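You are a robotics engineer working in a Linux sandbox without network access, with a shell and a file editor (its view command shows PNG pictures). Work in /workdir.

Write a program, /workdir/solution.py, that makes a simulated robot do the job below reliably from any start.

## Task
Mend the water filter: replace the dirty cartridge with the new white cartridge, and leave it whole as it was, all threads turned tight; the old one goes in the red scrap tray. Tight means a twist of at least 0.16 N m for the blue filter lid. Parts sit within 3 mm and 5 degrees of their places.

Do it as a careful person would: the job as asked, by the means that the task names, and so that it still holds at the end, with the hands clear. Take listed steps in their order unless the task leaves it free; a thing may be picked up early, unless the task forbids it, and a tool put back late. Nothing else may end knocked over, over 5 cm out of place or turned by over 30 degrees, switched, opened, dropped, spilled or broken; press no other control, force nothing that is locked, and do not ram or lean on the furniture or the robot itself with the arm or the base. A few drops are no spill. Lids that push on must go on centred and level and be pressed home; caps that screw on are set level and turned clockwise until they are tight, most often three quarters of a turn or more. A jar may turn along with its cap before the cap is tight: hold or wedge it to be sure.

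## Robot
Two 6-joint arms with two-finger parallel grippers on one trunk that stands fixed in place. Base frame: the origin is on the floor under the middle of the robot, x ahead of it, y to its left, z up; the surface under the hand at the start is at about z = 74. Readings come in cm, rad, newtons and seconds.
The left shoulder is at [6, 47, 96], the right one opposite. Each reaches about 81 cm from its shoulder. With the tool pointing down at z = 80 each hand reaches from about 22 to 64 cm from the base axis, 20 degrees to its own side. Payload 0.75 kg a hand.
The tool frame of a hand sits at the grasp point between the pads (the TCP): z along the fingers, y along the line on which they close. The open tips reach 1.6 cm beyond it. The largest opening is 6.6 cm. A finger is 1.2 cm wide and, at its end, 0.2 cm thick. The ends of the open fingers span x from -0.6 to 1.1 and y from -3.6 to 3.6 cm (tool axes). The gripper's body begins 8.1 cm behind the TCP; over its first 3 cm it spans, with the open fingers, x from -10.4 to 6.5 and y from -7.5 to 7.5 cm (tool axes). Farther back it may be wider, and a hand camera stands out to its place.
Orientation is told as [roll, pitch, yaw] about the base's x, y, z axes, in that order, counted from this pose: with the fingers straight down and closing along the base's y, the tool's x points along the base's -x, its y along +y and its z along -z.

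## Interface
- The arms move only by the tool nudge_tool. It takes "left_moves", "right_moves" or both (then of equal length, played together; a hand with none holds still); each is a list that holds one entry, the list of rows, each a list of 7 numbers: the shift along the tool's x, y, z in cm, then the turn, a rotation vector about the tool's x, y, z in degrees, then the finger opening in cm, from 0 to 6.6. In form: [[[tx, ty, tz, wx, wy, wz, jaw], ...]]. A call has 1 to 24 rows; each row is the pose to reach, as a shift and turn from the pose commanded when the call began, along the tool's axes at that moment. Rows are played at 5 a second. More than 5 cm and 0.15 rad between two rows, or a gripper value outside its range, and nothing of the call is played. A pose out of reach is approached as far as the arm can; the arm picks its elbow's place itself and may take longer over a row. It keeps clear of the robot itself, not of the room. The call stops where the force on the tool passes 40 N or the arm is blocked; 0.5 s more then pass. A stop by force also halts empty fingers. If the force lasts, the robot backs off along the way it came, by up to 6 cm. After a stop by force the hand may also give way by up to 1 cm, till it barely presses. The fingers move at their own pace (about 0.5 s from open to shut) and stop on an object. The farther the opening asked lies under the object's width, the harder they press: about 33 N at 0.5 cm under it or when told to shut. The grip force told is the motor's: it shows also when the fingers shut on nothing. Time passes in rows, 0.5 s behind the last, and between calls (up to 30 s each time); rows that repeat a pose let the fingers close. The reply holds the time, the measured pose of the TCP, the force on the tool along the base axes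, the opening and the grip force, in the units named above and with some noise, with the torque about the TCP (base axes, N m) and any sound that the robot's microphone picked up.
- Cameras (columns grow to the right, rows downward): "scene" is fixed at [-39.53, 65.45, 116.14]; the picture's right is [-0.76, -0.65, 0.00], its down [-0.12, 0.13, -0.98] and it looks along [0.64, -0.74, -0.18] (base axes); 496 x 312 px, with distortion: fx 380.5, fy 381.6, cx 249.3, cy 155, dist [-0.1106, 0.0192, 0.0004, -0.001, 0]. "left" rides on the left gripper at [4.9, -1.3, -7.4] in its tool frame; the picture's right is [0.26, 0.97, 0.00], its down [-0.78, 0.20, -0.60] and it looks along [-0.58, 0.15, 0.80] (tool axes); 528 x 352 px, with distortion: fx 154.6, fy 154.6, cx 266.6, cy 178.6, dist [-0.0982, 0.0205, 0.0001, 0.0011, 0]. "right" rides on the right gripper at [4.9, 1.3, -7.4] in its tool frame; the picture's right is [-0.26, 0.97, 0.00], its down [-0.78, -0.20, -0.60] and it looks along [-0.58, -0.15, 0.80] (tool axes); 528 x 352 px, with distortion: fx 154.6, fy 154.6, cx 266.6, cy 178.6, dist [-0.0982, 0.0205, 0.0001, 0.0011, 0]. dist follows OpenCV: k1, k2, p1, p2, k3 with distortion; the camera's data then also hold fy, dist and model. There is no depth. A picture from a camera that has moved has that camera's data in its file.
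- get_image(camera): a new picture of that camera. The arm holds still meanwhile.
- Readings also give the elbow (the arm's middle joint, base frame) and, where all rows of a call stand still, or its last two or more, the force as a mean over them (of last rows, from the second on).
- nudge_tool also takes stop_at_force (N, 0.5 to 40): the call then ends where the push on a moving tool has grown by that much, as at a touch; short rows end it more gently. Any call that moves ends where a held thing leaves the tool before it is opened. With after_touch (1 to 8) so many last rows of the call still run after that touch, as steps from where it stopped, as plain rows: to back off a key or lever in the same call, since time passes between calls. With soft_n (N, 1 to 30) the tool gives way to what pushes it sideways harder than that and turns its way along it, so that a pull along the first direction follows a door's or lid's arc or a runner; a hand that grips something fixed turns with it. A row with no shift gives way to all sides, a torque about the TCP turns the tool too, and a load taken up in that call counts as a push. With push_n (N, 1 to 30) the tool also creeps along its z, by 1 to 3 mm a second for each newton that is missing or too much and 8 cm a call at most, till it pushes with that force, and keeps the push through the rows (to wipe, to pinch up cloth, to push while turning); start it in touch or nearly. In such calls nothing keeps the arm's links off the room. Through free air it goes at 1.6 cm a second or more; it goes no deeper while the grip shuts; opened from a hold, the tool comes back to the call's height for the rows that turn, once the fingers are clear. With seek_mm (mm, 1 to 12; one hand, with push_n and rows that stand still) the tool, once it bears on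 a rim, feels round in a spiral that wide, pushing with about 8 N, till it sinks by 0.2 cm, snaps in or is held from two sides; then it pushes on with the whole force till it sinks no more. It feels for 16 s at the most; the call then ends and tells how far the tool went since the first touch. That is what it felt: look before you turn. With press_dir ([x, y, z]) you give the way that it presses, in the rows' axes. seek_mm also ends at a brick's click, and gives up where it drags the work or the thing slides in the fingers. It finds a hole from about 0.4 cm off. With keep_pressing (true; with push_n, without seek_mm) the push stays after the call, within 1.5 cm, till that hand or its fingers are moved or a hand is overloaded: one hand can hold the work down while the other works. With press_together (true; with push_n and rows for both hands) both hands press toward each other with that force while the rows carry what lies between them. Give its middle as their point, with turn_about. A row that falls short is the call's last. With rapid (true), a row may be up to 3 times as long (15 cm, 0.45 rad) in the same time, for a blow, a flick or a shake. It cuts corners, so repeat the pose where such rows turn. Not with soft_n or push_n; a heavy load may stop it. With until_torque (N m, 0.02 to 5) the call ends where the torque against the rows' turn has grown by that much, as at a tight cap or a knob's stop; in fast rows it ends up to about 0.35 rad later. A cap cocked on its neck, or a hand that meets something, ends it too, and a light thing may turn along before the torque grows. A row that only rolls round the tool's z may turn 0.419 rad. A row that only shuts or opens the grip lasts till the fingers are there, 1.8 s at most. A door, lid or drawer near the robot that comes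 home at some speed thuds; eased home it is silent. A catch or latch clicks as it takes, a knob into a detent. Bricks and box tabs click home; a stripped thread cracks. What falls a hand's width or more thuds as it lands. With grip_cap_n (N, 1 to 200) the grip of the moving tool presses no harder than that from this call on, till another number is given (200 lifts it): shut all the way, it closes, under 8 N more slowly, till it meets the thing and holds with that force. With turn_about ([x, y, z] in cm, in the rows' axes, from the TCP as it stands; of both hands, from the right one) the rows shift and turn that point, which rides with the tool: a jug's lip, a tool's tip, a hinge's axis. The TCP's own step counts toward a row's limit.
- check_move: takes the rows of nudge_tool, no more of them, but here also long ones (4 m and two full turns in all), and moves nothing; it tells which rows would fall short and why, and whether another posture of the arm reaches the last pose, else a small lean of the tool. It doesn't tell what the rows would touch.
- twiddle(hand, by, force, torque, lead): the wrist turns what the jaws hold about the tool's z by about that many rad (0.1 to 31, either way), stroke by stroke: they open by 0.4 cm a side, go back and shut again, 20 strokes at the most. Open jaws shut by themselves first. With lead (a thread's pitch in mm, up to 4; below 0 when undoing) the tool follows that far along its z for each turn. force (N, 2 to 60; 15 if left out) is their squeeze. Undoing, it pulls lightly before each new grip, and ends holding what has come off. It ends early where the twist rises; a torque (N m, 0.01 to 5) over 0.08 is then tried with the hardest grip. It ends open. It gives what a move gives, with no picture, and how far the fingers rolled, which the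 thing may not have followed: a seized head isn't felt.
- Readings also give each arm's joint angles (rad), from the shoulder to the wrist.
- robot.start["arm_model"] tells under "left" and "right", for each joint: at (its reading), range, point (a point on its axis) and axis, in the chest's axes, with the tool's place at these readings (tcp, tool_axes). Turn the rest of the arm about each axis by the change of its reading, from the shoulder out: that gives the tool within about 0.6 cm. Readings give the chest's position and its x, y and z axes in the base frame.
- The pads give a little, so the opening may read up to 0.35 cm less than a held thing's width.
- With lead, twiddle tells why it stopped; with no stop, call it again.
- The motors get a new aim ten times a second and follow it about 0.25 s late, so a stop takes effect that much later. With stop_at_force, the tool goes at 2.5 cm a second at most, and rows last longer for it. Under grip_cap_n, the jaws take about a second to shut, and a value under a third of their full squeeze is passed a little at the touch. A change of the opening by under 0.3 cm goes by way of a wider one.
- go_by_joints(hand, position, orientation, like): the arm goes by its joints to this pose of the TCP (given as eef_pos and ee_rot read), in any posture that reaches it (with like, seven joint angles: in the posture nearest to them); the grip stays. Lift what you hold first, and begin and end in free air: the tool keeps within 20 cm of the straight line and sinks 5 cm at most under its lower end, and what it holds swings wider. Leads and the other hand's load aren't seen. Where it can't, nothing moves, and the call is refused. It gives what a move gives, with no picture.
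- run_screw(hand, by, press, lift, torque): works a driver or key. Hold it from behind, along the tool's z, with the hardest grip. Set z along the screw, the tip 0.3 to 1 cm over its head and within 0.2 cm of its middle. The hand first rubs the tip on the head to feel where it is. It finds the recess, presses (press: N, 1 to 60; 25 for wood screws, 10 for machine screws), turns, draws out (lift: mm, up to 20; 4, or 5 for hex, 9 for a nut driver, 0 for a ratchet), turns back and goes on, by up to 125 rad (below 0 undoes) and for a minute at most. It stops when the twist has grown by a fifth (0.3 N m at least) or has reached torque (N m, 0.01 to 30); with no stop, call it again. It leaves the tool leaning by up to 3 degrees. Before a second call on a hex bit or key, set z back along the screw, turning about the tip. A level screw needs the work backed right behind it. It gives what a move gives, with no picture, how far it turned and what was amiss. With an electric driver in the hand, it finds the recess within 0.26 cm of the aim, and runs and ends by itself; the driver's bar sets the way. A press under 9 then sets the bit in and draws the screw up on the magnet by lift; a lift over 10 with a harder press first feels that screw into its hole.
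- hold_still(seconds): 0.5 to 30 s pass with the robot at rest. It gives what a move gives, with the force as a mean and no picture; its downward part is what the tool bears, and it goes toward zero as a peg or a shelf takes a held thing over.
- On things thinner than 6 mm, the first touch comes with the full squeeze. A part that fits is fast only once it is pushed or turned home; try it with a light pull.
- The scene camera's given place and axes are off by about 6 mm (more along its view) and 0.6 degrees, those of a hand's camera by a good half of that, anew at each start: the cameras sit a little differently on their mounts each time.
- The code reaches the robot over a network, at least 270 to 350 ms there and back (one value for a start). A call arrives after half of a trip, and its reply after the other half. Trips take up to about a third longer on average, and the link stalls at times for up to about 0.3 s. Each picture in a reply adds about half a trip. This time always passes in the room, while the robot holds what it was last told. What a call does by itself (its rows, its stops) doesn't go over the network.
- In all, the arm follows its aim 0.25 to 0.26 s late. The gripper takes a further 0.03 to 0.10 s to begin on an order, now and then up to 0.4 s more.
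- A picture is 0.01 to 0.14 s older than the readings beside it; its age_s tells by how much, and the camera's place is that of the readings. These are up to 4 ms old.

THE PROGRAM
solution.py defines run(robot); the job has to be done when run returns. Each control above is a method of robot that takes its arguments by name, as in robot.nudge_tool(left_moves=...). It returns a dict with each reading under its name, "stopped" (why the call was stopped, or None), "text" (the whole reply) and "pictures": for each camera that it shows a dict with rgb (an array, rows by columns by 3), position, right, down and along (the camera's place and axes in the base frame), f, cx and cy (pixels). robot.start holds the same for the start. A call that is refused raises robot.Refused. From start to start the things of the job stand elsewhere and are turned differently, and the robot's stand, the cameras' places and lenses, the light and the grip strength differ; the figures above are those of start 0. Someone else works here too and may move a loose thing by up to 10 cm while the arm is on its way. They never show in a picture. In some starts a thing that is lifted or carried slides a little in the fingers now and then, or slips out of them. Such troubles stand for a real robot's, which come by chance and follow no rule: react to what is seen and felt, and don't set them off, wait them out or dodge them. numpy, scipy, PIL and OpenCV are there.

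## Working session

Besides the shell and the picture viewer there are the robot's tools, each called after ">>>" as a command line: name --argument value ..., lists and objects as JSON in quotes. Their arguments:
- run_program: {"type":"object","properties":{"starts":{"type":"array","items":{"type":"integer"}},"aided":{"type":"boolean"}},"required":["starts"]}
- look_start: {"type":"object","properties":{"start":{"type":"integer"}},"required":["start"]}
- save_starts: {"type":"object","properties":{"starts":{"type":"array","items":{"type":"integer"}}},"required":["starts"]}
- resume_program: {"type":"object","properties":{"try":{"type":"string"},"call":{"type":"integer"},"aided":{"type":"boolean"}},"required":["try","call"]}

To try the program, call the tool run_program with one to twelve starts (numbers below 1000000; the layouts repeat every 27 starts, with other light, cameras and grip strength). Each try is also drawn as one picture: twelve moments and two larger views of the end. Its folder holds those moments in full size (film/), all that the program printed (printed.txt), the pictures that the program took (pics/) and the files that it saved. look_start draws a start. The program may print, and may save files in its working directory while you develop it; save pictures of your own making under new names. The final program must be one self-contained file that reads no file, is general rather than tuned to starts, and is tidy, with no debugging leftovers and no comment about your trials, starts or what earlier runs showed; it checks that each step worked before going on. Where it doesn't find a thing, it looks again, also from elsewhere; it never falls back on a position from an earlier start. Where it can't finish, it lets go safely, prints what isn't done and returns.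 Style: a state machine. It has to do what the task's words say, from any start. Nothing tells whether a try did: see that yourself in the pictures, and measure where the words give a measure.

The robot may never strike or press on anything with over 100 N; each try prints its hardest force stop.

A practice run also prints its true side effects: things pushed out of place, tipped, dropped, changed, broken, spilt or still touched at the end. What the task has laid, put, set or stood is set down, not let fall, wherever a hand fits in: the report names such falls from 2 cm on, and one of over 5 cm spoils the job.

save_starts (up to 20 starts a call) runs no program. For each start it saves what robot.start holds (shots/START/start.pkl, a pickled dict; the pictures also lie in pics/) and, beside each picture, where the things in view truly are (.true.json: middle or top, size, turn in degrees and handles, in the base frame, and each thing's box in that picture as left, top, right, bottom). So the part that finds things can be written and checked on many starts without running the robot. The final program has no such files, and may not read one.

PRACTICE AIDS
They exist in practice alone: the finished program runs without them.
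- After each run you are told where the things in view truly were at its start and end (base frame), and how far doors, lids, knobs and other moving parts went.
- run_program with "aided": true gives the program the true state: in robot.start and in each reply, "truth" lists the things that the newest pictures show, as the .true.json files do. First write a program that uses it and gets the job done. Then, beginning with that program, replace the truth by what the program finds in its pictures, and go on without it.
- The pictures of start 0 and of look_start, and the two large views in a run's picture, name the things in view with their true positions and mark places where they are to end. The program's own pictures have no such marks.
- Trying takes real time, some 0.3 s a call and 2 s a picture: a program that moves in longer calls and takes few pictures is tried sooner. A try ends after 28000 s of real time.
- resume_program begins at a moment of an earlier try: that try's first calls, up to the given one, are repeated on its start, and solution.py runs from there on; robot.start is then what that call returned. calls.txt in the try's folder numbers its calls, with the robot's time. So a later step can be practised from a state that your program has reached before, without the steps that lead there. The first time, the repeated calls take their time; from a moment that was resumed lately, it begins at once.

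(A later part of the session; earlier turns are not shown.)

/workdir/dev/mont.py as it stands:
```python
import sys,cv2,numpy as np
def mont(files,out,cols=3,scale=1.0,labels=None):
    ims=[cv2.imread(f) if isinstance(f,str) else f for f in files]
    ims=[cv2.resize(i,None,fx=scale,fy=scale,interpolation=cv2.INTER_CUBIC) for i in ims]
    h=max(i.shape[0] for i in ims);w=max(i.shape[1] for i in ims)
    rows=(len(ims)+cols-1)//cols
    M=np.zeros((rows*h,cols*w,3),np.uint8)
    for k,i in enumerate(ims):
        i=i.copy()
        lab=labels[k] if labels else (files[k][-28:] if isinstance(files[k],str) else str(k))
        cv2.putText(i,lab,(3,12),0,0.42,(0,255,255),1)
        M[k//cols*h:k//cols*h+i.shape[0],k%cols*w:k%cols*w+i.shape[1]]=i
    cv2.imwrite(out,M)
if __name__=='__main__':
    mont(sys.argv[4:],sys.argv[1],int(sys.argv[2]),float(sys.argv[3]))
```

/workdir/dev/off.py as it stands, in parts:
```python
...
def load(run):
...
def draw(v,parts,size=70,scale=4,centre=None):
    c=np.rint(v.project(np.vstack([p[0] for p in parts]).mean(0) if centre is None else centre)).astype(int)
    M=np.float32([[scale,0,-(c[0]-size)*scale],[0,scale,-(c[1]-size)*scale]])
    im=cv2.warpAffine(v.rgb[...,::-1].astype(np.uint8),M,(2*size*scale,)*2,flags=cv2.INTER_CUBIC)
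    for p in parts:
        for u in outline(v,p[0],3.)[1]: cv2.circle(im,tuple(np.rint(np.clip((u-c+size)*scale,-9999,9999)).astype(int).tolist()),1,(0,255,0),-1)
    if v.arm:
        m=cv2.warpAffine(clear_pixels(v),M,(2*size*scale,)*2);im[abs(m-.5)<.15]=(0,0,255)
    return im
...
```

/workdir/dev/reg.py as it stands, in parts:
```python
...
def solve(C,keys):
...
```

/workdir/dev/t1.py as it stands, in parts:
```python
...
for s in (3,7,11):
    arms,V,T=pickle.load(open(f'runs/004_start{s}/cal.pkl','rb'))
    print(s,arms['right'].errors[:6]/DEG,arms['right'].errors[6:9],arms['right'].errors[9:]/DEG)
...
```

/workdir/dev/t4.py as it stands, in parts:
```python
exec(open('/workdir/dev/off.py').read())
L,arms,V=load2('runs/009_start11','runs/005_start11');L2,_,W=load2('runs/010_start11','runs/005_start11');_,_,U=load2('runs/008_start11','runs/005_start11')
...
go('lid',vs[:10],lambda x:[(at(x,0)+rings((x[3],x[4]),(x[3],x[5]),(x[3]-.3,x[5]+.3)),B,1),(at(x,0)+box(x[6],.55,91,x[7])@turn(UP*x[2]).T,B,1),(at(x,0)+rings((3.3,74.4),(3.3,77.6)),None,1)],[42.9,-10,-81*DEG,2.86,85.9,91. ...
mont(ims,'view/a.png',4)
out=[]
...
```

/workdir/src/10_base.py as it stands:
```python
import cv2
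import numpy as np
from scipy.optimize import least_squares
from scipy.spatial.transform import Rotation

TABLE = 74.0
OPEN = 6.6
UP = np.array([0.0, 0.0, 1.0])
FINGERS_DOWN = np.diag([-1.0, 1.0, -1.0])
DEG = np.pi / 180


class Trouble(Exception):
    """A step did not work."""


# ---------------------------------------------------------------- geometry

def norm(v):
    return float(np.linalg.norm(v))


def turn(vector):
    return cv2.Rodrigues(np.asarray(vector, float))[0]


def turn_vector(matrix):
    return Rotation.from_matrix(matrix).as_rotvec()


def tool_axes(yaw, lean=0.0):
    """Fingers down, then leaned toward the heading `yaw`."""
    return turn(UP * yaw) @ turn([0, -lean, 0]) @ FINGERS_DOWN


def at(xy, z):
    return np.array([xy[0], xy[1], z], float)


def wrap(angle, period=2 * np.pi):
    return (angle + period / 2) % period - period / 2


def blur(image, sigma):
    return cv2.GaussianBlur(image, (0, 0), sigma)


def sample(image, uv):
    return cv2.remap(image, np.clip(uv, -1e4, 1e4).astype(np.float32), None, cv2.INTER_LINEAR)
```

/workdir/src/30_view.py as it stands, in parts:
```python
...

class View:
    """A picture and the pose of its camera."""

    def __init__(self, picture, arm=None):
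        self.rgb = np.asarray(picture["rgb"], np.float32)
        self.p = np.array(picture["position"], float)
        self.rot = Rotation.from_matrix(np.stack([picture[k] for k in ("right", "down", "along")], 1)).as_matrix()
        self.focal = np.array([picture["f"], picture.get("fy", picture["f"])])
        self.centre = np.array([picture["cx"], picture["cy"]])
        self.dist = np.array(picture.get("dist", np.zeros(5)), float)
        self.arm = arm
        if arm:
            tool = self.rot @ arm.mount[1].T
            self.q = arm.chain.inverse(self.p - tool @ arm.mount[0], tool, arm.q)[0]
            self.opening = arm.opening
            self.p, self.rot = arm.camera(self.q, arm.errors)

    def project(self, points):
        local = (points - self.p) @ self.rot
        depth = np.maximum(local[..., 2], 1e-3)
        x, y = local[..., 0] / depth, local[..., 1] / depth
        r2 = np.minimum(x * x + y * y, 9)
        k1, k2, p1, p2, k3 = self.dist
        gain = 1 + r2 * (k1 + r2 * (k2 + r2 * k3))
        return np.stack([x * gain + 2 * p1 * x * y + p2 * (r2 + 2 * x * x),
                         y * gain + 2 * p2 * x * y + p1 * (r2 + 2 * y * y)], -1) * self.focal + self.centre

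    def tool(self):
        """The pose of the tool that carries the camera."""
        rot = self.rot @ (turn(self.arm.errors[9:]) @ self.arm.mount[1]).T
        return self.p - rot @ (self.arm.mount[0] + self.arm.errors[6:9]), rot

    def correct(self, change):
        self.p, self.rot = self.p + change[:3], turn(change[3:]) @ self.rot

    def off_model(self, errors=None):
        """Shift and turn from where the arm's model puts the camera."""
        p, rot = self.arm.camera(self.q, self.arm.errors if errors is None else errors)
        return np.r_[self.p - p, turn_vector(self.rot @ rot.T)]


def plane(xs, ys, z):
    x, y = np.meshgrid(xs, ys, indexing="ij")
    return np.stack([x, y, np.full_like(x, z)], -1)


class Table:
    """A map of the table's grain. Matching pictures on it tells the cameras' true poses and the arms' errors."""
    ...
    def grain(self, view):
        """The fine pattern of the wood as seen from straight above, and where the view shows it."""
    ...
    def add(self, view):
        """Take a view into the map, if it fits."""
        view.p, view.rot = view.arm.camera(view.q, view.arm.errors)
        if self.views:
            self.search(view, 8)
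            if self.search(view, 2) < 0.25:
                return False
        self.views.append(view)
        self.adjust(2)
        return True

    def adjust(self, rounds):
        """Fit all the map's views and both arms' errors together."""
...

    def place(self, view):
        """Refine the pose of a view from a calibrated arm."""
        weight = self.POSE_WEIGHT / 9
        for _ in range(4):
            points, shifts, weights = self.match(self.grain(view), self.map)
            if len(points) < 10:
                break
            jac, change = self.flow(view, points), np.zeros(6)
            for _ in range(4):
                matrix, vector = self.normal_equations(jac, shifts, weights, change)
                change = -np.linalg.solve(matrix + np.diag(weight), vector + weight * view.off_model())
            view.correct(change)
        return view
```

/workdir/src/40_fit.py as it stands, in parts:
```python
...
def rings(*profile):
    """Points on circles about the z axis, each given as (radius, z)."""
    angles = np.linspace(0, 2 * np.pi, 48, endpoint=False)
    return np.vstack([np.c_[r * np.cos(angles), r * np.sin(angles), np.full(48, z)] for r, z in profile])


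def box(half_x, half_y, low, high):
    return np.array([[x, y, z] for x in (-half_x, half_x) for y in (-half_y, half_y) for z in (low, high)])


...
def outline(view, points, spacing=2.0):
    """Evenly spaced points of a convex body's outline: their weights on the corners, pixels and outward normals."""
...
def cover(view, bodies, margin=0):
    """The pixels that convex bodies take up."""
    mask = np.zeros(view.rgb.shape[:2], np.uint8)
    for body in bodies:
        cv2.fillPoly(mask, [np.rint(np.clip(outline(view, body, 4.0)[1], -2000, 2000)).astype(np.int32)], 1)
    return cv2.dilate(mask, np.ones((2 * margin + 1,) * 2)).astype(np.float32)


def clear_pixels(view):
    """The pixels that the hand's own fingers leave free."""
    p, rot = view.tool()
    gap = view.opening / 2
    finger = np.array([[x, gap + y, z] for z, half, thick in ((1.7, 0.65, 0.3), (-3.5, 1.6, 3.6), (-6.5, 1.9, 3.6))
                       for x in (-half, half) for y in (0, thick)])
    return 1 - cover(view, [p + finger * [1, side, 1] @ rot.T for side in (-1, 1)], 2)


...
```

```bash
cd /workdir && mkdir -p old && cp -r src old/src1 && cp dev/off.py old/ && python3 - <<'E'
import re
b=open('src/10_base.py').read()
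b=b.replace('import cv2\n','''"""Replace the cartridge of the water filter.

The hand cameras first calibrate both arms on the grain of the table. A state machine then unscrews the lid, parks it
and the centring cap under it, swaps the cartridges and puts the filter together again.
"""
from collections import Counter, namedtuple

import cv2
''')
b=b.replace('''def blur(image''','''class Pose:
    """A place and three axes. Calling it carries points from its frame into the outer one."""

    def __init__(self, p, rot=np.eye(3)):
        self.p, self.rot = np.array(p, float), rot

    def __call__(self, points):
        return self.p + np.asarray(points) @ self.rot.T

    def __matmul__(self, other):
        return Pose(self(other.p), self.rot @ other.rot)

    def inverse(self):
        return Pose(-self.p @ self.rot, self.rot.T)

    def raised(self, by):
        return Pose(self.p + UP * by, self.rot)

    def level(self, z):
        return Pose(at(self.p, z), self.rot)

    @property
    def yaw(self):
        return np.arctan2(-self.rot[0, 1], self.rot[1, 1])

    @property
    def tilt(self):
        return np.arccos(np.clip(self.rot[2, 2], -1, 1))


def upright(p, yaw=0.0):
    return Pose(p, turn(UP * yaw))


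def apart(a, b):
    """The distance between two places, seen from above."""
    return norm(a[:2] - b[:2])


def blur(image''')
open('src/10_base.py','w').write(b)
E
cat > src/20_arm.py <<'E'
# ---------------------------------------------------------------- arms

class Chain:
    """The nominal kinematics of an arm."""

    def __init__(self, start, side):
        model = start["arm_model"][side]
        origin, axes = np.array(start["chest position"]), np.array(start["chest axes"])
        self.used = [i for i, axis in enumerate(model["axis"]) if norm(axis) > 0.5]
        self.zero = np.array(model["at"])[self.used]
        self.limits = np.array(model["range"])[self.used]
        self.points = np.array(model["point"])[self.used] @ axes + origin
        self.axes = np.array(model["axis"])[self.used] @ axes
        self.axes /= np.linalg.norm(self.axes, axis=1, keepdims=True)
        self.tcp = np.array(model["tcp"]) @ axes + origin
        self.tool = Rotation.from_matrix((np.array(model["tool_axes"]) @ axes).T).as_matrix()

    def forward(self, q):
        """The tool's pose and the Jacobian."""
        rot, shift, axes, points = np.eye(3), np.zeros(3), [], []
        for axis, point, angle in zip(self.axes, self.points, q - self.zero):
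            axes.append(rot @ axis)
            points.append(rot @ point + shift)
            rot = rot @ turn(axis * angle)
            shift = points[-1] - rot @ point
        p = rot @ self.tcp + shift
        return Pose(p, rot @ self.tool), np.vstack([np.cross(axes, p - np.array(points)).T, np.array(axes).T])

    def inverse(self, goal, q):
        """The joint angles for a pose, found from q, and by how many cm they miss it."""
        q = np.array(q, float)
        for _ in range(50):
            now, jac = self.forward(q)
            error = np.r_[goal.p - now.p, 20 * turn_vector(goal.rot @ now.rot.T)]
            if norm(error) < 1e-3:
                break
            jac[3:] *= 20
            step = np.linalg.solve(jac.T @ jac + 0.2 * np.eye(6), jac.T @ error)
            q += step / max(1, abs(step).max() / 0.3)
            q = np.r_[np.clip(q, *self.limits.T)[:5], wrap(q[5])]
        return q, norm(error) + 20 * norm(q - np.clip(q, *self.limits.T))


class Arm:
    """An arm with soft, sticky joints, moved by the true pose of its tool."""

    STICKING = np.array([0.10, 0.85, 0.35, 0.12, 0.22, 0.25]) * DEG
    SAG = np.array([0.0, -0.5, -0.3, 0.0, 0.0, 0.0]) * DEG
    STRETCH, WRIST = 59.0, [0, 0, -20.0]

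    def __init__(self, robot, side):
        self.robot, self.side = robot, side
        self.chain = Chain(robot.start, side)
        self.shoulder = self.chain.points[1]
        self.errors = np.zeros(12)  # joint offsets, then shift and turn of the camera on its mount
        self.lag = np.zeros(6)      # by how much each joint's aim leads it
        self.jaw = OPEN
        self.load = None            # the thing in the hand
        self.hold = None            # the tool's pose in that thing's frame
        self.read(robot.start)
        self.mount = self.pose().inverse() @ View(robot.start["pictures"][side])

    def read(self, reply):
        self.stopped = reply.get("stopped")
        rot = Rotation.from_euler("xyz", reply[self.side + "_ee_rot"]).as_matrix() @ FINGERS_DOWN
        q = np.array(reply[self.side + "_joint angles"])[self.chain.used]
        self.q = self.chain.inverse(Pose(reply[self.side + "_eef_pos"], rot), q)[0]
        self.opening = reply[self.side + "_opening"]
        self.push = reply[self.side + "_ft_force"][2]
        self.twist = reply[self.side + "_ft_torque"][2]

    def pose(self, q=None):
        return self.chain.forward((self.q if q is None else q) + self.errors[:6])[0]

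    def camera(self, q, errors):
        mount = Pose(self.mount.p + errors[6:9], turn(errors[9:]) @ self.mount.rot)
        return self.chain.forward(q + errors[:6])[0] @ mount

    def joints(self, goal, near=None):
        q, miss = self.chain.inverse(goal, (self.q if near is None else near) + self.errors[:6])
        return q - self.errors[:6], miss

    def heading(self, p):
        return np.arctan2(p[1] - self.shoulder[1], p[0] - self.shoulder[0])

    def drawn_in(self, goal):
        """The pose, shifted toward the shoulder at its own height as far as the arm's length needs."""
        out = goal(self.WRIST) - self.shoulder
        excess = norm(out[:2]) - np.sqrt(self.STRETCH ** 2 - out[2] ** 2)
        return Pose(goal.p - at(out, 0) * max(excess, 0) / norm(out[:2]), goal.rot)

    def reaches(self, goal):
        q, miss = self.joints(goal)
        return miss < 0.02 and q[4] > 0.25

    def aim(self):
        return self.q + self.lag + self.SAG

    def send(self, rows, **options):
        rows = [np.r_[row, self.jaw].round(4).tolist() for row in rows]
        self.read(self.robot.nudge_tool(**{self.side + "_moves": [rows]}, **options))

    def play(self, aims):
        """Send joint aims as rows."""
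        origin = self.chain.forward(self.aim())[0].inverse()
        steps = [origin @ self.chain.forward(aim)[0] for aim in aims]
        self.send([np.r_[step.p, turn_vector(step.rot) / DEG] for step in steps])
        self.lag = np.clip(aims[-1] - self.SAG - self.q, -self.STICKING, self.STICKING)
        if self.load and self.opening < self.load.width - 0.45:
            self.load, lost = None, self.load
            raise Trouble(f"the {lost.name} slipped out of the hand")
        if self.stopped:
            raise Trouble(f"the {self.side} arm was stopped: {self.stopped}")

    def move(self, goal, step=3.0, swing=0.11):
        """Go straight to a pose, leading each joint by what its friction holds back."""
        start, end = self.pose(), self.joints(goal)[0]
        way = [self.pose(q).rot for q in np.linspace(self.q, end, 9)]
        spin = 8 * max(norm(turn_vector(a @ b.T)) for a, b in zip(way, way[1:]))
        count = int(np.ceil(max(norm(goal.p - start.p) / step, spin / swing, 1)))
        q, lag, aims = self.q, self.lag, []
        for part in np.arange(1, count + 1) / count:
            guide = self.q + (end - self.q) * part
            new, miss = self.joints(Pose(start.p + (goal.p - start.p) * part, self.pose(guide).rot), guide)
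            if miss > 0.6:
                raise Trouble(f"the {self.side} arm cannot reach {goal.p.round(1)}")
            share = np.clip((abs(new - q) - 0.05 * DEG / count) / (0.1 * DEG), 0, 1)
            lag = lag + share * (np.sign(new - q) * self.STICKING - lag)
            q = new
            aims.append(q + lag + self.SAG)
        for first in range(0, count, 24):
            self.play(aims[first:first + 24])

    def settle(self, goal, point=(0, 0, 0), within=0.1, height=0.25):
        """Correct the pose until a point of the tool is where that pose would have it."""
        for attempt in range(12):
            now = self.pose()
            error, slack = goal(point) - now(point), 1 + attempt / 8
            if max(norm(error[:2]) / within, abs(error[2]) / height,
                   norm(turn_vector(goal.rot @ now.rot.T)) / DEG) < slack:
                return
            self.move(goal, step=0.8)
        raise Trouble(f"the {self.side} hand does not come to rest at {goal.p.round(1)}")

    def lower(self, goal, step=0.5):
        """Sink toward a pose in short steps, until there or held up; tells how far above it the tool stays."""
        gap, stalls = self.pose().p[2] - goal.p[2], 0
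        while gap > 0.1 and stalls < 3:
            way = min(step, gap + 0.1)
            self.move(goal.raised(gap - way), step=0.4)
            before, gap = gap, self.pose().p[2] - goal.p[2]
            stalls = stalls + 1 if before - gap < 0.3 * way else 0
            if self.push > (7 if stalls else 11):
                break
        return gap

    def roll(self, angle, per_row, **options):
        """Turn the wrist, clockwise from above where the angle is positive."""
        count = min(int(np.ceil(abs(angle) / per_row)), 23)
        self.send([[0, 0, 0, 0, 0, part * angle / DEG] for part in np.linspace(0, 1, count + 1)], **options)
        self.lag[5] = 0

    def grip(self, jaw):
        self.jaw = jaw
        self.send(np.zeros((3, 6)))

    def look(self):
        return View(self.robot.get_image(camera=self.side)["pictures"][self.side], self)


E
python3 - <<'E'
s=open('/workdir/src/30_view.py').read()
s=s.replace('class View:','class View(Pose):')
a=s.index('        self.rgb = np.asarray');b=s.index('    def project')
s=s[:a]+'''        axes = np.stack([picture[k] for k in ("right", "down", "along")], 1)
        super().__init__(picture["position"], Rotation.from_matrix(axes).as_matrix())
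        self.rgb = np.asarray(picture["rgb"], np.float32)
        self.smooth = blur(self.rgb, 0.7)
        self.focal = np.array([picture["f"], picture.get("fy", picture["f"])])
        self.centre = np.array([picture["cx"], picture["cy"]])
        self.dist = np.array(picture.get("dist", np.zeros(5)), float)
        self.arm = arm
        if arm:
            self.q = arm.chain.inverse(self @ arm.mount.inverse(), arm.q)[0]
            self.follow_model()
            self.opening, self.load, self.hold = arm.opening, arm.load, arm.hold

'''+s[b:]
a=s.index('    def tool(self)');b=s.index('    def correct')
s=s[:a]+'''    def tool(self):
        """The pose of the tool that carries the camera."""
        return self @ self.arm.camera(self.q, self.arm.errors).inverse() @ self.arm.pose(self.q)

    def follow_model(self):
        camera = self.arm.camera(self.q, self.arm.errors)
        self.p, self.rot = camera.p, camera.rot

'''+s[b:]
s=s.replace('''        p, rot = self.arm.camera(self.q, self.arm.errors if errors is None else errors)
        return np.r_[self.p - p, turn_vector(self.rot @ rot.T)]''','''        camera = self.arm.camera(self.q, self.arm.errors if errors is None else errors)
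        return np.r_[self.p - camera.p, turn_vector(self.rot @ camera.rot.T)]''')
s=s.replace("        view.p, view.rot = view.arm.camera(view.q, view.arm.errors)\n","        view.follow_model()\n")
s=s[:s.index('    def place(self, view)')]+'\n'
open('/workdir/src/30_view.py','w').write(s)
s=open('/workdir/src/40_fit.py').read()
s=s[:s.index('def clear_pixels')]+'''def free_pixels(view, wanted=None):
    """The pixels that the fingers leave free, and their load too unless that is the wanted thing."""
    tool = view.tool()
    blade = np.vstack([box(0.65, 0.15, 1.7, 1.7) + [0, 0.15, 0], box(1.0, 0, -6.5, -6.5) + [0, 0.2, 0],
                       box(1.6, 0, -7.0, -3.5) + [0, 3.6, 0]])
    knuckle = box(2.1, 1.5, -7.0, -4.0) + [0, 2.5, 0]
    bodies = [tool((part + [0, view.opening / 2, 0]) * [1, side, 1]) for part in (blade, knuckle) for side in (-1, 1)]
    if view.load not in (None, wanted):
        bodies += [(tool @ view.hold.inverse())(part.points) for part in view.load.parts]
    return 1 - cover(view, bodies, 2)


Part = namedtuple("Part", "points colour hidden_by", defaults=[()])
Part.__doc__ = """A convex part of a thing: its corners, the weights on red, green and blue that make it brighter than
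its surroundings (or ANY_EDGE, or None if it only hides), and the parts that may hide its outline."""
ANY_EDGE = "any"
CONTRAST = 7


def find_edges(view, colour, free, uv, normals, reach):
    """How far along each normal the strongest edge lies, and how strong it is."""
    offsets = np.arange(-reach - 1.5, reach + 1.6, 0.5)
    line = uv[:, None] + normals[:, None] * offsets[:, None]
    values, usable = sample(view.smooth, line), sample(free, line) > 0.99
    fall = values[:, :-4] - values[:, 4:]
    fall = abs(fall).max(2) if colour == ANY_EDGE else fall @ np.float32(colour)
    fall *= usable[:, :-4] & usable[:, 4:]
    best = 1 + fall[:, 1:-1].argmax(1)
    before, peak, after = (fall[np.arange(len(uv)), best + k] for k in (-1, 0, 1))
    shift = offsets[2 + best] + 0.25 * (after - before) / np.maximum(2 * peak - before - after, 1e-6)
    return shift, peak * (peak >= np.maximum(before, after)) * (np.minimum(before, after) > 0)


class Edges:
    """The edges that some views show near the outline of a thing at a pose."""

    def __init__(self, thing, views, pose, reach):
        self.found, self.visible, self.strength = [], 0, 0
        for view, clear in views:
            for points, colour, hidden_by in thing.parts:
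                if colour is None or ((pose(points) - view.p) @ view.rot)[:, 2].min() < 1:
                    continue
                free = clear * (1 - cover(view, [pose(thing.parts[k].points) for k in hidden_by], 1))
                mix, uv, normals = outline(view, pose(points))
                shift, strength = find_edges(view, colour, free, uv, normals, reach)
                good = strength > CONTRAST
                self.visible += (sample(cv2.erode(free, np.ones((3, 3))), uv[None]) > 0.99).sum()
                self.strength += np.minimum(strength[good], 5 * CONTRAST).sum()
                self.found.append((view, mix[good] @ points, (uv + normals * shift[:, None])[good], normals[good]))
        self.visible = max(self.visible, 25)
        self.strength /= self.visible

    def misses(self, pose):
        """By how many pixels the outline at a pose misses each edge."""
        return np.concatenate([[]] + [((view.project(pose(points)) - uv) * normals).sum(1)
                                      for view, points, uv, normals in self.found])


def fit_pose(thing, views, guess, spread, reaches, frame=None):
    """Fit a thing's pose to its edges; gives the pose and the share of the outline that lies on an edge.

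    spread is the likely size of the guess's error: three shifts and three turns, in `frame`.
    """
    views = [(view, free_pixels(view, thing)) for view in views]
    frame = frame or Pose(guess.p)
    local, spread, numbers = frame.inverse() @ guess, np.array(spread), np.zeros(6)

    def pose(x):
        return frame @ Pose(x[:3] * spread[:3], turn(x[3:] * spread[3:])) @ local

    for reach in reaches:
        edges = Edges(thing, views, pose(numbers), reach)
        numbers = least_squares(lambda x: np.r_[edges.misses(pose(x)), x], numbers, loss="cauchy",
                                f_scale=max(0.6, reach / 4), max_nfev=15).x
    return pose(numbers), (abs(edges.misses(pose(numbers))) < 1).sum() / edges.visible


'''
open('/workdir/src/40_fit.py','w').write(s)
E
cat > src/50_things.py <<'E'
# ---------------------------------------------------------------- things

def ramp(value, low, high):
    return np.clip((value - low) / (high - low), 0, 1)


def blue(r, g, b):
    return ramp(b / r, 1.1, 1.4)


def yellow(r, g, b):
    return ramp(b / g, 0.58, 0.42) * ramp(g / r, 0.58, 0.68)


def red(r, g, b):
    return ramp(r / g, 1.7, 2.1) * ramp(b / g, 0.6, 0.75)


def pale(r, g, b):
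    return ramp(b / r, 0.66, 0.78) * ramp(r, 70, 100) * ramp(b / r, 1.3, 1.15)


def brown(r, g, b):
    return ramp(r / b, 1.35, 1.6) * ramp(r / g, 2.2, 1.9)


def dark(r, g, b):
    return ramp(np.maximum(r, b), 75, 45)


def other_than(tint):
    return lambda r, g, b: 1 - tint(r, g, b)


Mark = namedtuple("Mark", "tint height inner outer")
Mark.__doc__ = "A level ring about a standing thing's axis that shows one tint."


class Thing:
    """A part of the job. Its frame lies in the middle of the face that it stands on."""

    PER_CM = 3

    def __init__(self, name, radius, height, parts, marks, period=None, width=None):
        self.name, self.radius, self.height, self.parts, self.marks = name, radius, height, parts, marks
        self.period = period  # the turn after which it looks the same; None if it is round
        self.width = width    # the opening of fingers that hold it
        self.pose = None

    def spots(self, views, z, near=None, within=14):
        """The likeliest places at which the thing may stand on height z, with how well its tints show there."""
        low, high = ((15, -60), (80, 35)) if near is None else (near[:2] - within - 12, near[:2] + within + 12)
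        xs, ys = (np.arange(a, b, 1 / self.PER_CM) for a, b in zip(low, high))
        frees = [free_pixels(view) for view in views]
        score = 1 if near is None else np.linalg.norm(plane(xs, ys, 0) - at(near, 0), axis=2) < within
        for tint, height, inner, outer in self.marks:
            grid = plane(xs, ys, z + height)
            votes = sum(sample(np.dstack([tint(*cv2.split(view.smooth + 4)) * free, free]), view.project(grid))
                        for view, free in zip(views, frees))
            steps = np.arange(-int(outer * self.PER_CM), int(outer * self.PER_CM) + 1) / self.PER_CM
            radii = np.hypot(*np.meshgrid(steps, steps))
            ring = (radii >= inner) & (radii <= outer)
            shown, seen = cv2.split(cv2.filter2D(votes, -1, np.float32(ring / ring.sum())))
            score = score * (np.maximum(shown, 0) / (seen + 0.05 * len(views))) ** (1 / len(self.marks))
        peaks = np.argwhere((score >= cv2.dilate(score, np.ones((9, 9)))) & (score > 0.45))
        return sorted(((score[i, j], np.array([xs[i], ys[j], z])) for i, j in peaks), key=lambda s: -s[0])[:3]

    def best_turn(self, views, p, reach):
        """The upright pose at p whose outline meets the strongest edges."""
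        if not self.period:
            return upright(p)
        views = [(view, free_pixels(view)) for view in views]
        poses = [upright(p, yaw) for yaw in np.arange(0, self.period, 6 * DEG)]
        return max(poses, key=lambda pose: Edges(self, views, pose, reach).strength)

    def find(self, views, levels, near=None, within=14):
        """Look for the thing standing on one of these levels; tells whether it is there."""
        best, found = 0.3, False
        spots = [spot for z in levels for spot in self.spots(views, z, near, within)]
        for score, p in sorted(spots, key=lambda spot: -spot[0]):
            if score * 0.75 < best:
                break
            pose, share = upright(p), 1
            nearest = sorted(views, key=lambda view: -view.detail(p))[:4]
            for reaches in ((9, 5, 3), (3, 2)) if self.parts else ():
                pose = self.best_turn(nearest, pose.p, reaches[1])
                pose, share = fit_pose(self, nearest, pose, (1, 1, 0.02, 0.001, 0.001, 0.1), reaches)
            if score * share > best:
                best, found, self.pose = score * share, True, pose
        return found

    def measure(self, views, guess):
        """Fit the place, height and tilt of the thing near where it should be; tells whether it is there."""
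        pose, share = fit_pose(self, views, guess, (0.5, 0.5, 0.5, 0.03, 0.03, 0.05), (7, 4, 2, 2))
        there = share > 0.45 and bool(self.spots(views, pose.p[2], pose(UP * self.marks[0].height), 1.5))
        if there:
            self.pose = pose
        return there


NOT_WOOD, NOT_RED, BRIGHT, DIM = (-0.6, 0, 1), (-1, 0, 0.4), (0, 0.3, 0.7), (-0.7, -0.3, 0)


def make_housing():
    parts = [Part(box(8.03, 6.53, 0.4, 0.4), NOT_WOOD, (1, 2)),
             Part(rings((3.32, 0.4), (3.32, 4.1), (3.0, 4.4)), NOT_RED, (2, 3)),
             Part(rings((2.6, 4.4), (2.9, 19.5)), None),
             Part(box(7.0, 1.0, 1.0, 3.2), None)]
    marks = [Mark(pale, 0.4, 4.2, 6.3), Mark(other_than(pale), 2.0, 0, 3), Mark(other_than(brown), 2.0, 2.4, 4.2),
             Mark(other_than(pale), 0, 10.4, 11.5)]
    return Thing("housing", 3.3, 13.0, parts, marks, period=np.pi, width=5.7)


def make_lid():
    parts = [Part(rings((2.87, 0.3), (2.87, 5.5), (2.57, 5.8)), NOT_RED, (1,)),
             Part(box(2.27, 0.55, 5.8, 7.5), ANY_EDGE)]
    marks = [Mark(blue, 5.6, 0, 2.5), Mark(other_than(blue), 5.6, 3.3, 4.2)]
    return Thing("lid", 2.9, 7.6, parts, marks, period=np.pi, width=1.1)


def make_cap():
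    parts = [Part(rings((2.15, 0), (2.15, 0.43)), (0.3, 0.7, -1.5), (1,)),
             Part(rings((0.65, 0.43), (0.65, 1.5)), ANY_EDGE)]
    marks = [Mark(yellow, 0.4, 0.7, 1.9), Mark(other_than(yellow), 0.4, 2.5, 3.2)]
    return Thing("centring cap", 2.2, 1.5, parts, marks, width=1.25)


def make_cartridge(name, tint, end_colour, side_colour):
    parts = [Part(rings((1.95, 12.2)), end_colour), Part(rings((0.83, 12.2)), DIM),
             Part(rings((1.97, 0), (1.97, 12.0)), side_colour, (0,))]
    marks = [Mark(dark, 12.2, 0, 0.5), Mark(tint, 12.2, 1.1, 1.75), Mark(other_than(dark), 12.2, 1.1, 1.75)]
    return Thing(name, 2.0, 12.2, parts, marks, width=3.8)


def make_holder():
    marks = [Mark(pale, 1.0, 1.3, 2.7), Mark(other_than(pale), 1.0, 4.0, 5.0)]
    return Thing("cap holder", 4.0, 2.3, [Part(box(2.8, 2.8, 1.0, 1.0), (-0.3, 0, 1))], marks, period=np.pi / 2)


def make_tray():
    return Thing("scrap tray", 10.8, 3.0, [], [Mark(red, 1.5, 0, 5.5), Mark(red, 1.5, 0, 9.5)])


E
python3 - <<'E'
s=open('/workdir/src/30_view.py').read()
s=s.replace('''    def tool(self)''','''    def detail(self, point):
        """How closely the view shows a point: zero if it is out of sight, else the more the nearer it is."""
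        return sample(free_pixels(self), self.project(point[None, None]))[0, 0] / norm(point - self.p)

    def tool(self)''')
open('/workdir/src/30_view.py','w').write(s)
s=open('/workdir/dev/off.py').read()
s=s.replace('clear_pixels','free_pixels')
s+='''
NAMES={'housing':'water filter housing','lid':'blue filter lid','centring cap':'yellow centring cap','new cartridge':'white cartridge','old cartridge':'dirty cartridge','cap holder':'cap holder','scrap tray':'red scrap tray'}
def show(v,thing,pose=None,px=360):
    pose=pose or thing.pose;parts=[(pose(p.points),) for p in thing.parts if p.colour is not None] or [(pose(rings((5,1.5))),)]
    uv=v.project(np.vstack([p[0] for p in parts]));size=int(np.clip(np.ptp(uv,axis=0).max()*.7+8,20,150))
    return cv2.resize(draw(v,parts,size,max(1,int(round(px/2/size)))),(px,px),interpolation=cv2.INTER_AREA)
'''
open('/workdir/dev/off.py','w').write(s)
E
cat > dev/t5.py <<'E'
exec(open('/workdir/dev/off.py').read())
ims=[]
for s in (3,7,11):
    L,arms,V=load(f'runs/004_start{s}');T=Table(list(arms.values()))
    vs=[v for k,v in V.items() if v.arm and not isinstance(k,str)]
    print([(v.arm.side[0],v.tool().p.round().astype(int).tolist()) for v in vs[:11]])
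    for v in vs[:11]: T.add(v)
    T.adjust(2)
    tr={};[tr.update(v.truth) for v in vs]
    for th,z in ((make_housing(),74),(make_lid(),85.9),(make_cartridge('new cartridge',pale,BRIGHT,ANY_EDGE),74),(make_holder(),74),(make_tray(),74)):
        t=time.time();sp=th.spots(T.views,z);ok=th.find(T.views,[z]);c=tr[NAMES[th.name]]
        print(s,th.name,[(round(float(a),2),b[:2].round(1).tolist()) for a,b in sp],ok,ok and (th.pose.p[:2]-c['centre'][:2],round(wrap(th.pose.yaw-c['yaw']*DEG,th.period or 1e-3)/DEG,1)),round(time.time()-t,1))
        if ok: ims.append(show(max(T.views,key=lambda v:v.detail(th.pose.p)),th,px=300))
mont(ims,'view/a.png',5)
E
python3 dev/t5.py
```

```text
[('l', [40, 10, 102]), ('l', [48, 14, 98]), ('l', [40, 12, 95]), ('l', [30, 24, 106]), ('r', [40, -30, 105]), ('r', [32, -8, 104]), ('r', [50, -12, 104]), ('r', [50, -25, 101]), ('r', [31, -20, 99]), ('r', [30, -20, 98]), ('r', [30, -20, 98])]
3 housing [(0.82, [31.7, -18.7]), (0.61, [62.3, -60.0]), (0.59, [31.0, -9.0])] True (array([ 0.43, -0.04]), np.float64(-0.3)) 0.8
3 lid [(0.81, [31.7, -19.3]), (0.51, [63.3, -30.3]), (0.47, [32.3, -12.3])] True (array([0.37, 0.01]), np.float64(0.1)) 0.6
3 new cartridge [(0.9, [37.7, 3.0]), (0.59, [63.3, -36.3]), (0.59, [61.3, -35.3])] True (array([0.45, 0.02]), np.float64(0.0)) 0.4
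3 cap holder [(0.86, [30.3, -2.7]), (0.78, [28.7, -13.7]), (0.74, [36.3, -14.7])] True (array([0.4 , 0.02]), np.float64(-0.1)) 0.3
3 scrap tray [(0.8, [40.0, -38.3])] True (array([ 1.  , -1.33]), np.float64(-0.0)) 0.2
[('l', [40, 10, 102]), ('l', [48, 14, 97]), ('l', [40, 12, 95]), ('l', [30, 24, 105]), ('r', [40, -30, 104]), ('r', [32, -8, 104]), ('r', [50, -12, 104]), ('r', [50, -25, 101]), ('r', [47, -13, 100]), ('r', [47, -13, 98]), ('r', [47, -13, 99])]
7 housing [(0.84, [48.0, -12.3]), (0.64, [79.7, -43.0]), (0.62, [48.0, -2.0])] True (array([-0.32, -0.09]), np.float64(0.6)) 0.8
7 lid [(0.84, [48.0, -12.0])] True (array([-0.31, -0.07]), np.float64(0.4)) 0.6
7 new cartridge [(0.6, [57.7, 6.7]), (0.57, [78.0, -41.3]), (0.56, [71.3, -36.0])] True (array([-0.41, -0.1 ]), np.float64(0.0)) 0.3
7 cap holder [(0.93, [44.7, 2.0]), (0.82, [44.7, -6.3]), (0.78, [43.3, -16.3])] True (array([-0.31, -0.08]), np.float64(0.0)) 0.3
7 scrap tray [(0.72, [53.7, -33.0])] True (array([-0.33, -1.  ]), np.float64(-0.0)) 0.2
[('l', [40, 10, 102]), ('l', [48, 14, 97]), ('l', [40, 12, 95]), ('l', [30, 24, 105]), ('r', [40, -30, 105]), ('r', [32, -8, 104]), ('r', [49, -12, 104]), ('r', [50, -25, 101]), ('r', [42, -11, 100]), ('r', [42, -11, 99]), ('r', [42, -11, 99])]
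11 housing [(0.85, [42.7, -10.0]), (0.63, [59.7, -57.7]), (0.56, [57.0, -41.7])] True (array([ 0.12, -0.6 ]), np.float64(-0.2)) 0.9
11 lid [(0.83, [42.7, -10.3])] True (array([ 0.08, -0.54]), np.float64(-0.6)) 0.6
11 new cartridge [(0.81, [48.0, 4.0]), (0.57, [69.7, -37.3]), (0.57, [72.3, -39.3])] True (array([ 0.13, -0.66]), np.float64(0.0)) 0.4
11 cap holder [(0.87, [30.0, 1.7]), (0.8, [38.3, -5.7]), (0.73, [39.7, -15.3])] True (array([ 0.12, -0.43]), np.float64(-0.4)) 0.3
11 scrap tray [(0.78, [38.0, -33.7])] True (array([-1.  , -1.67]), np.float64(-0.0)) 0.2
```

View /workdir/view/a.png

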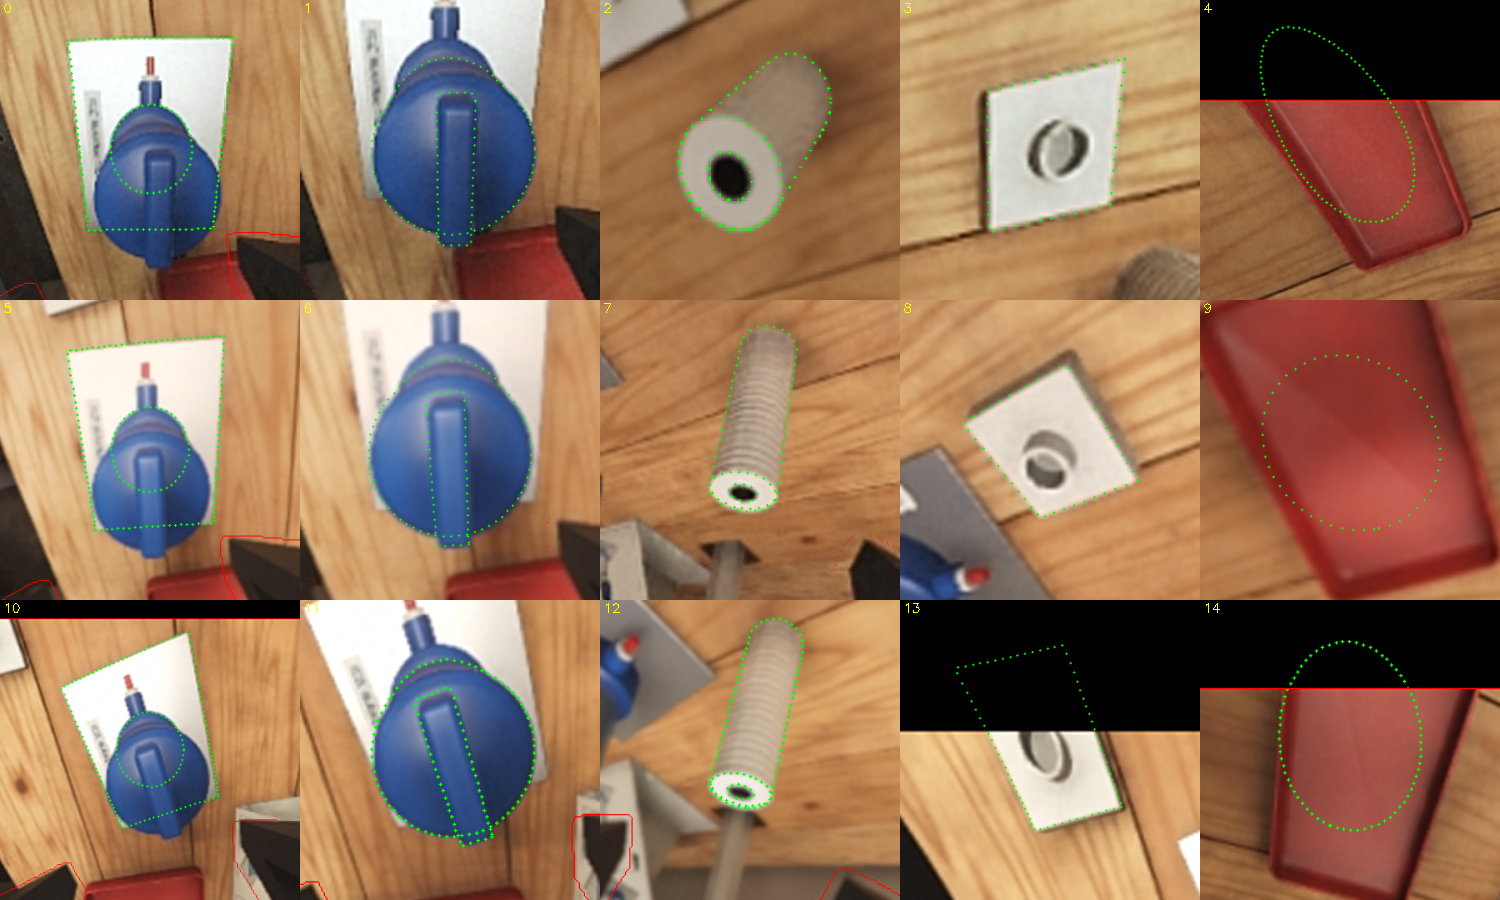

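```bash
cd /workdir && cat > dev/t6.py <<'E'
exec(open('/workdir/dev/off.py').read())
ims=[];ims2=[]
for s in (3,7,11):
    L,arms,V=load(f'runs/004_start{s}');T=Table(list(arms.values()))
    vs=[v for k,v in V.items() if v.arm and not isinstance(k,str)]
    for v in vs[:11]+[V['right']]: T.add(v)
    T.adjust(2)
    G=np.array([T.grain(v) for v in T.views]);P,S=G[:,0],G[:,1];n=S.sum(0)
    P=np.array([p/np.sqrt(blur(p*p,4)/(blur(s,4)+1e-3)+1e-5) for p,s in zip(P,S)])
    ag=blur((P.sum(0)**2-(P*P).sum(0))/np.maximum(n*(n-1),1),4)
    col=sum(sample(np.dstack([v.rgb,np.ones(v.rgb.shape[:2],np.float32)])*free_pixels(v)[...,None],v.project(T.GRID))*(30/np.linalg.norm(T.GRID-v.p,axis=2,keepdims=True))**12 for v in T.views)
    ims.append((col[...,2::-1]/(col[...,3:]+1e-9)).astype(np.uint8)[::-1,::-1]);a=cv2.cvtColor(np.uint8(np.clip(ag,0,1)*255),cv2.COLOR_GRAY2BGR);a[ag>.3,1]=200;ims2.append(a[::-1,::-1])
mont(ims+ims2,'view/a.png',3,1.3)
E
python3 dev/t6.py
```

```text
(no output)
```

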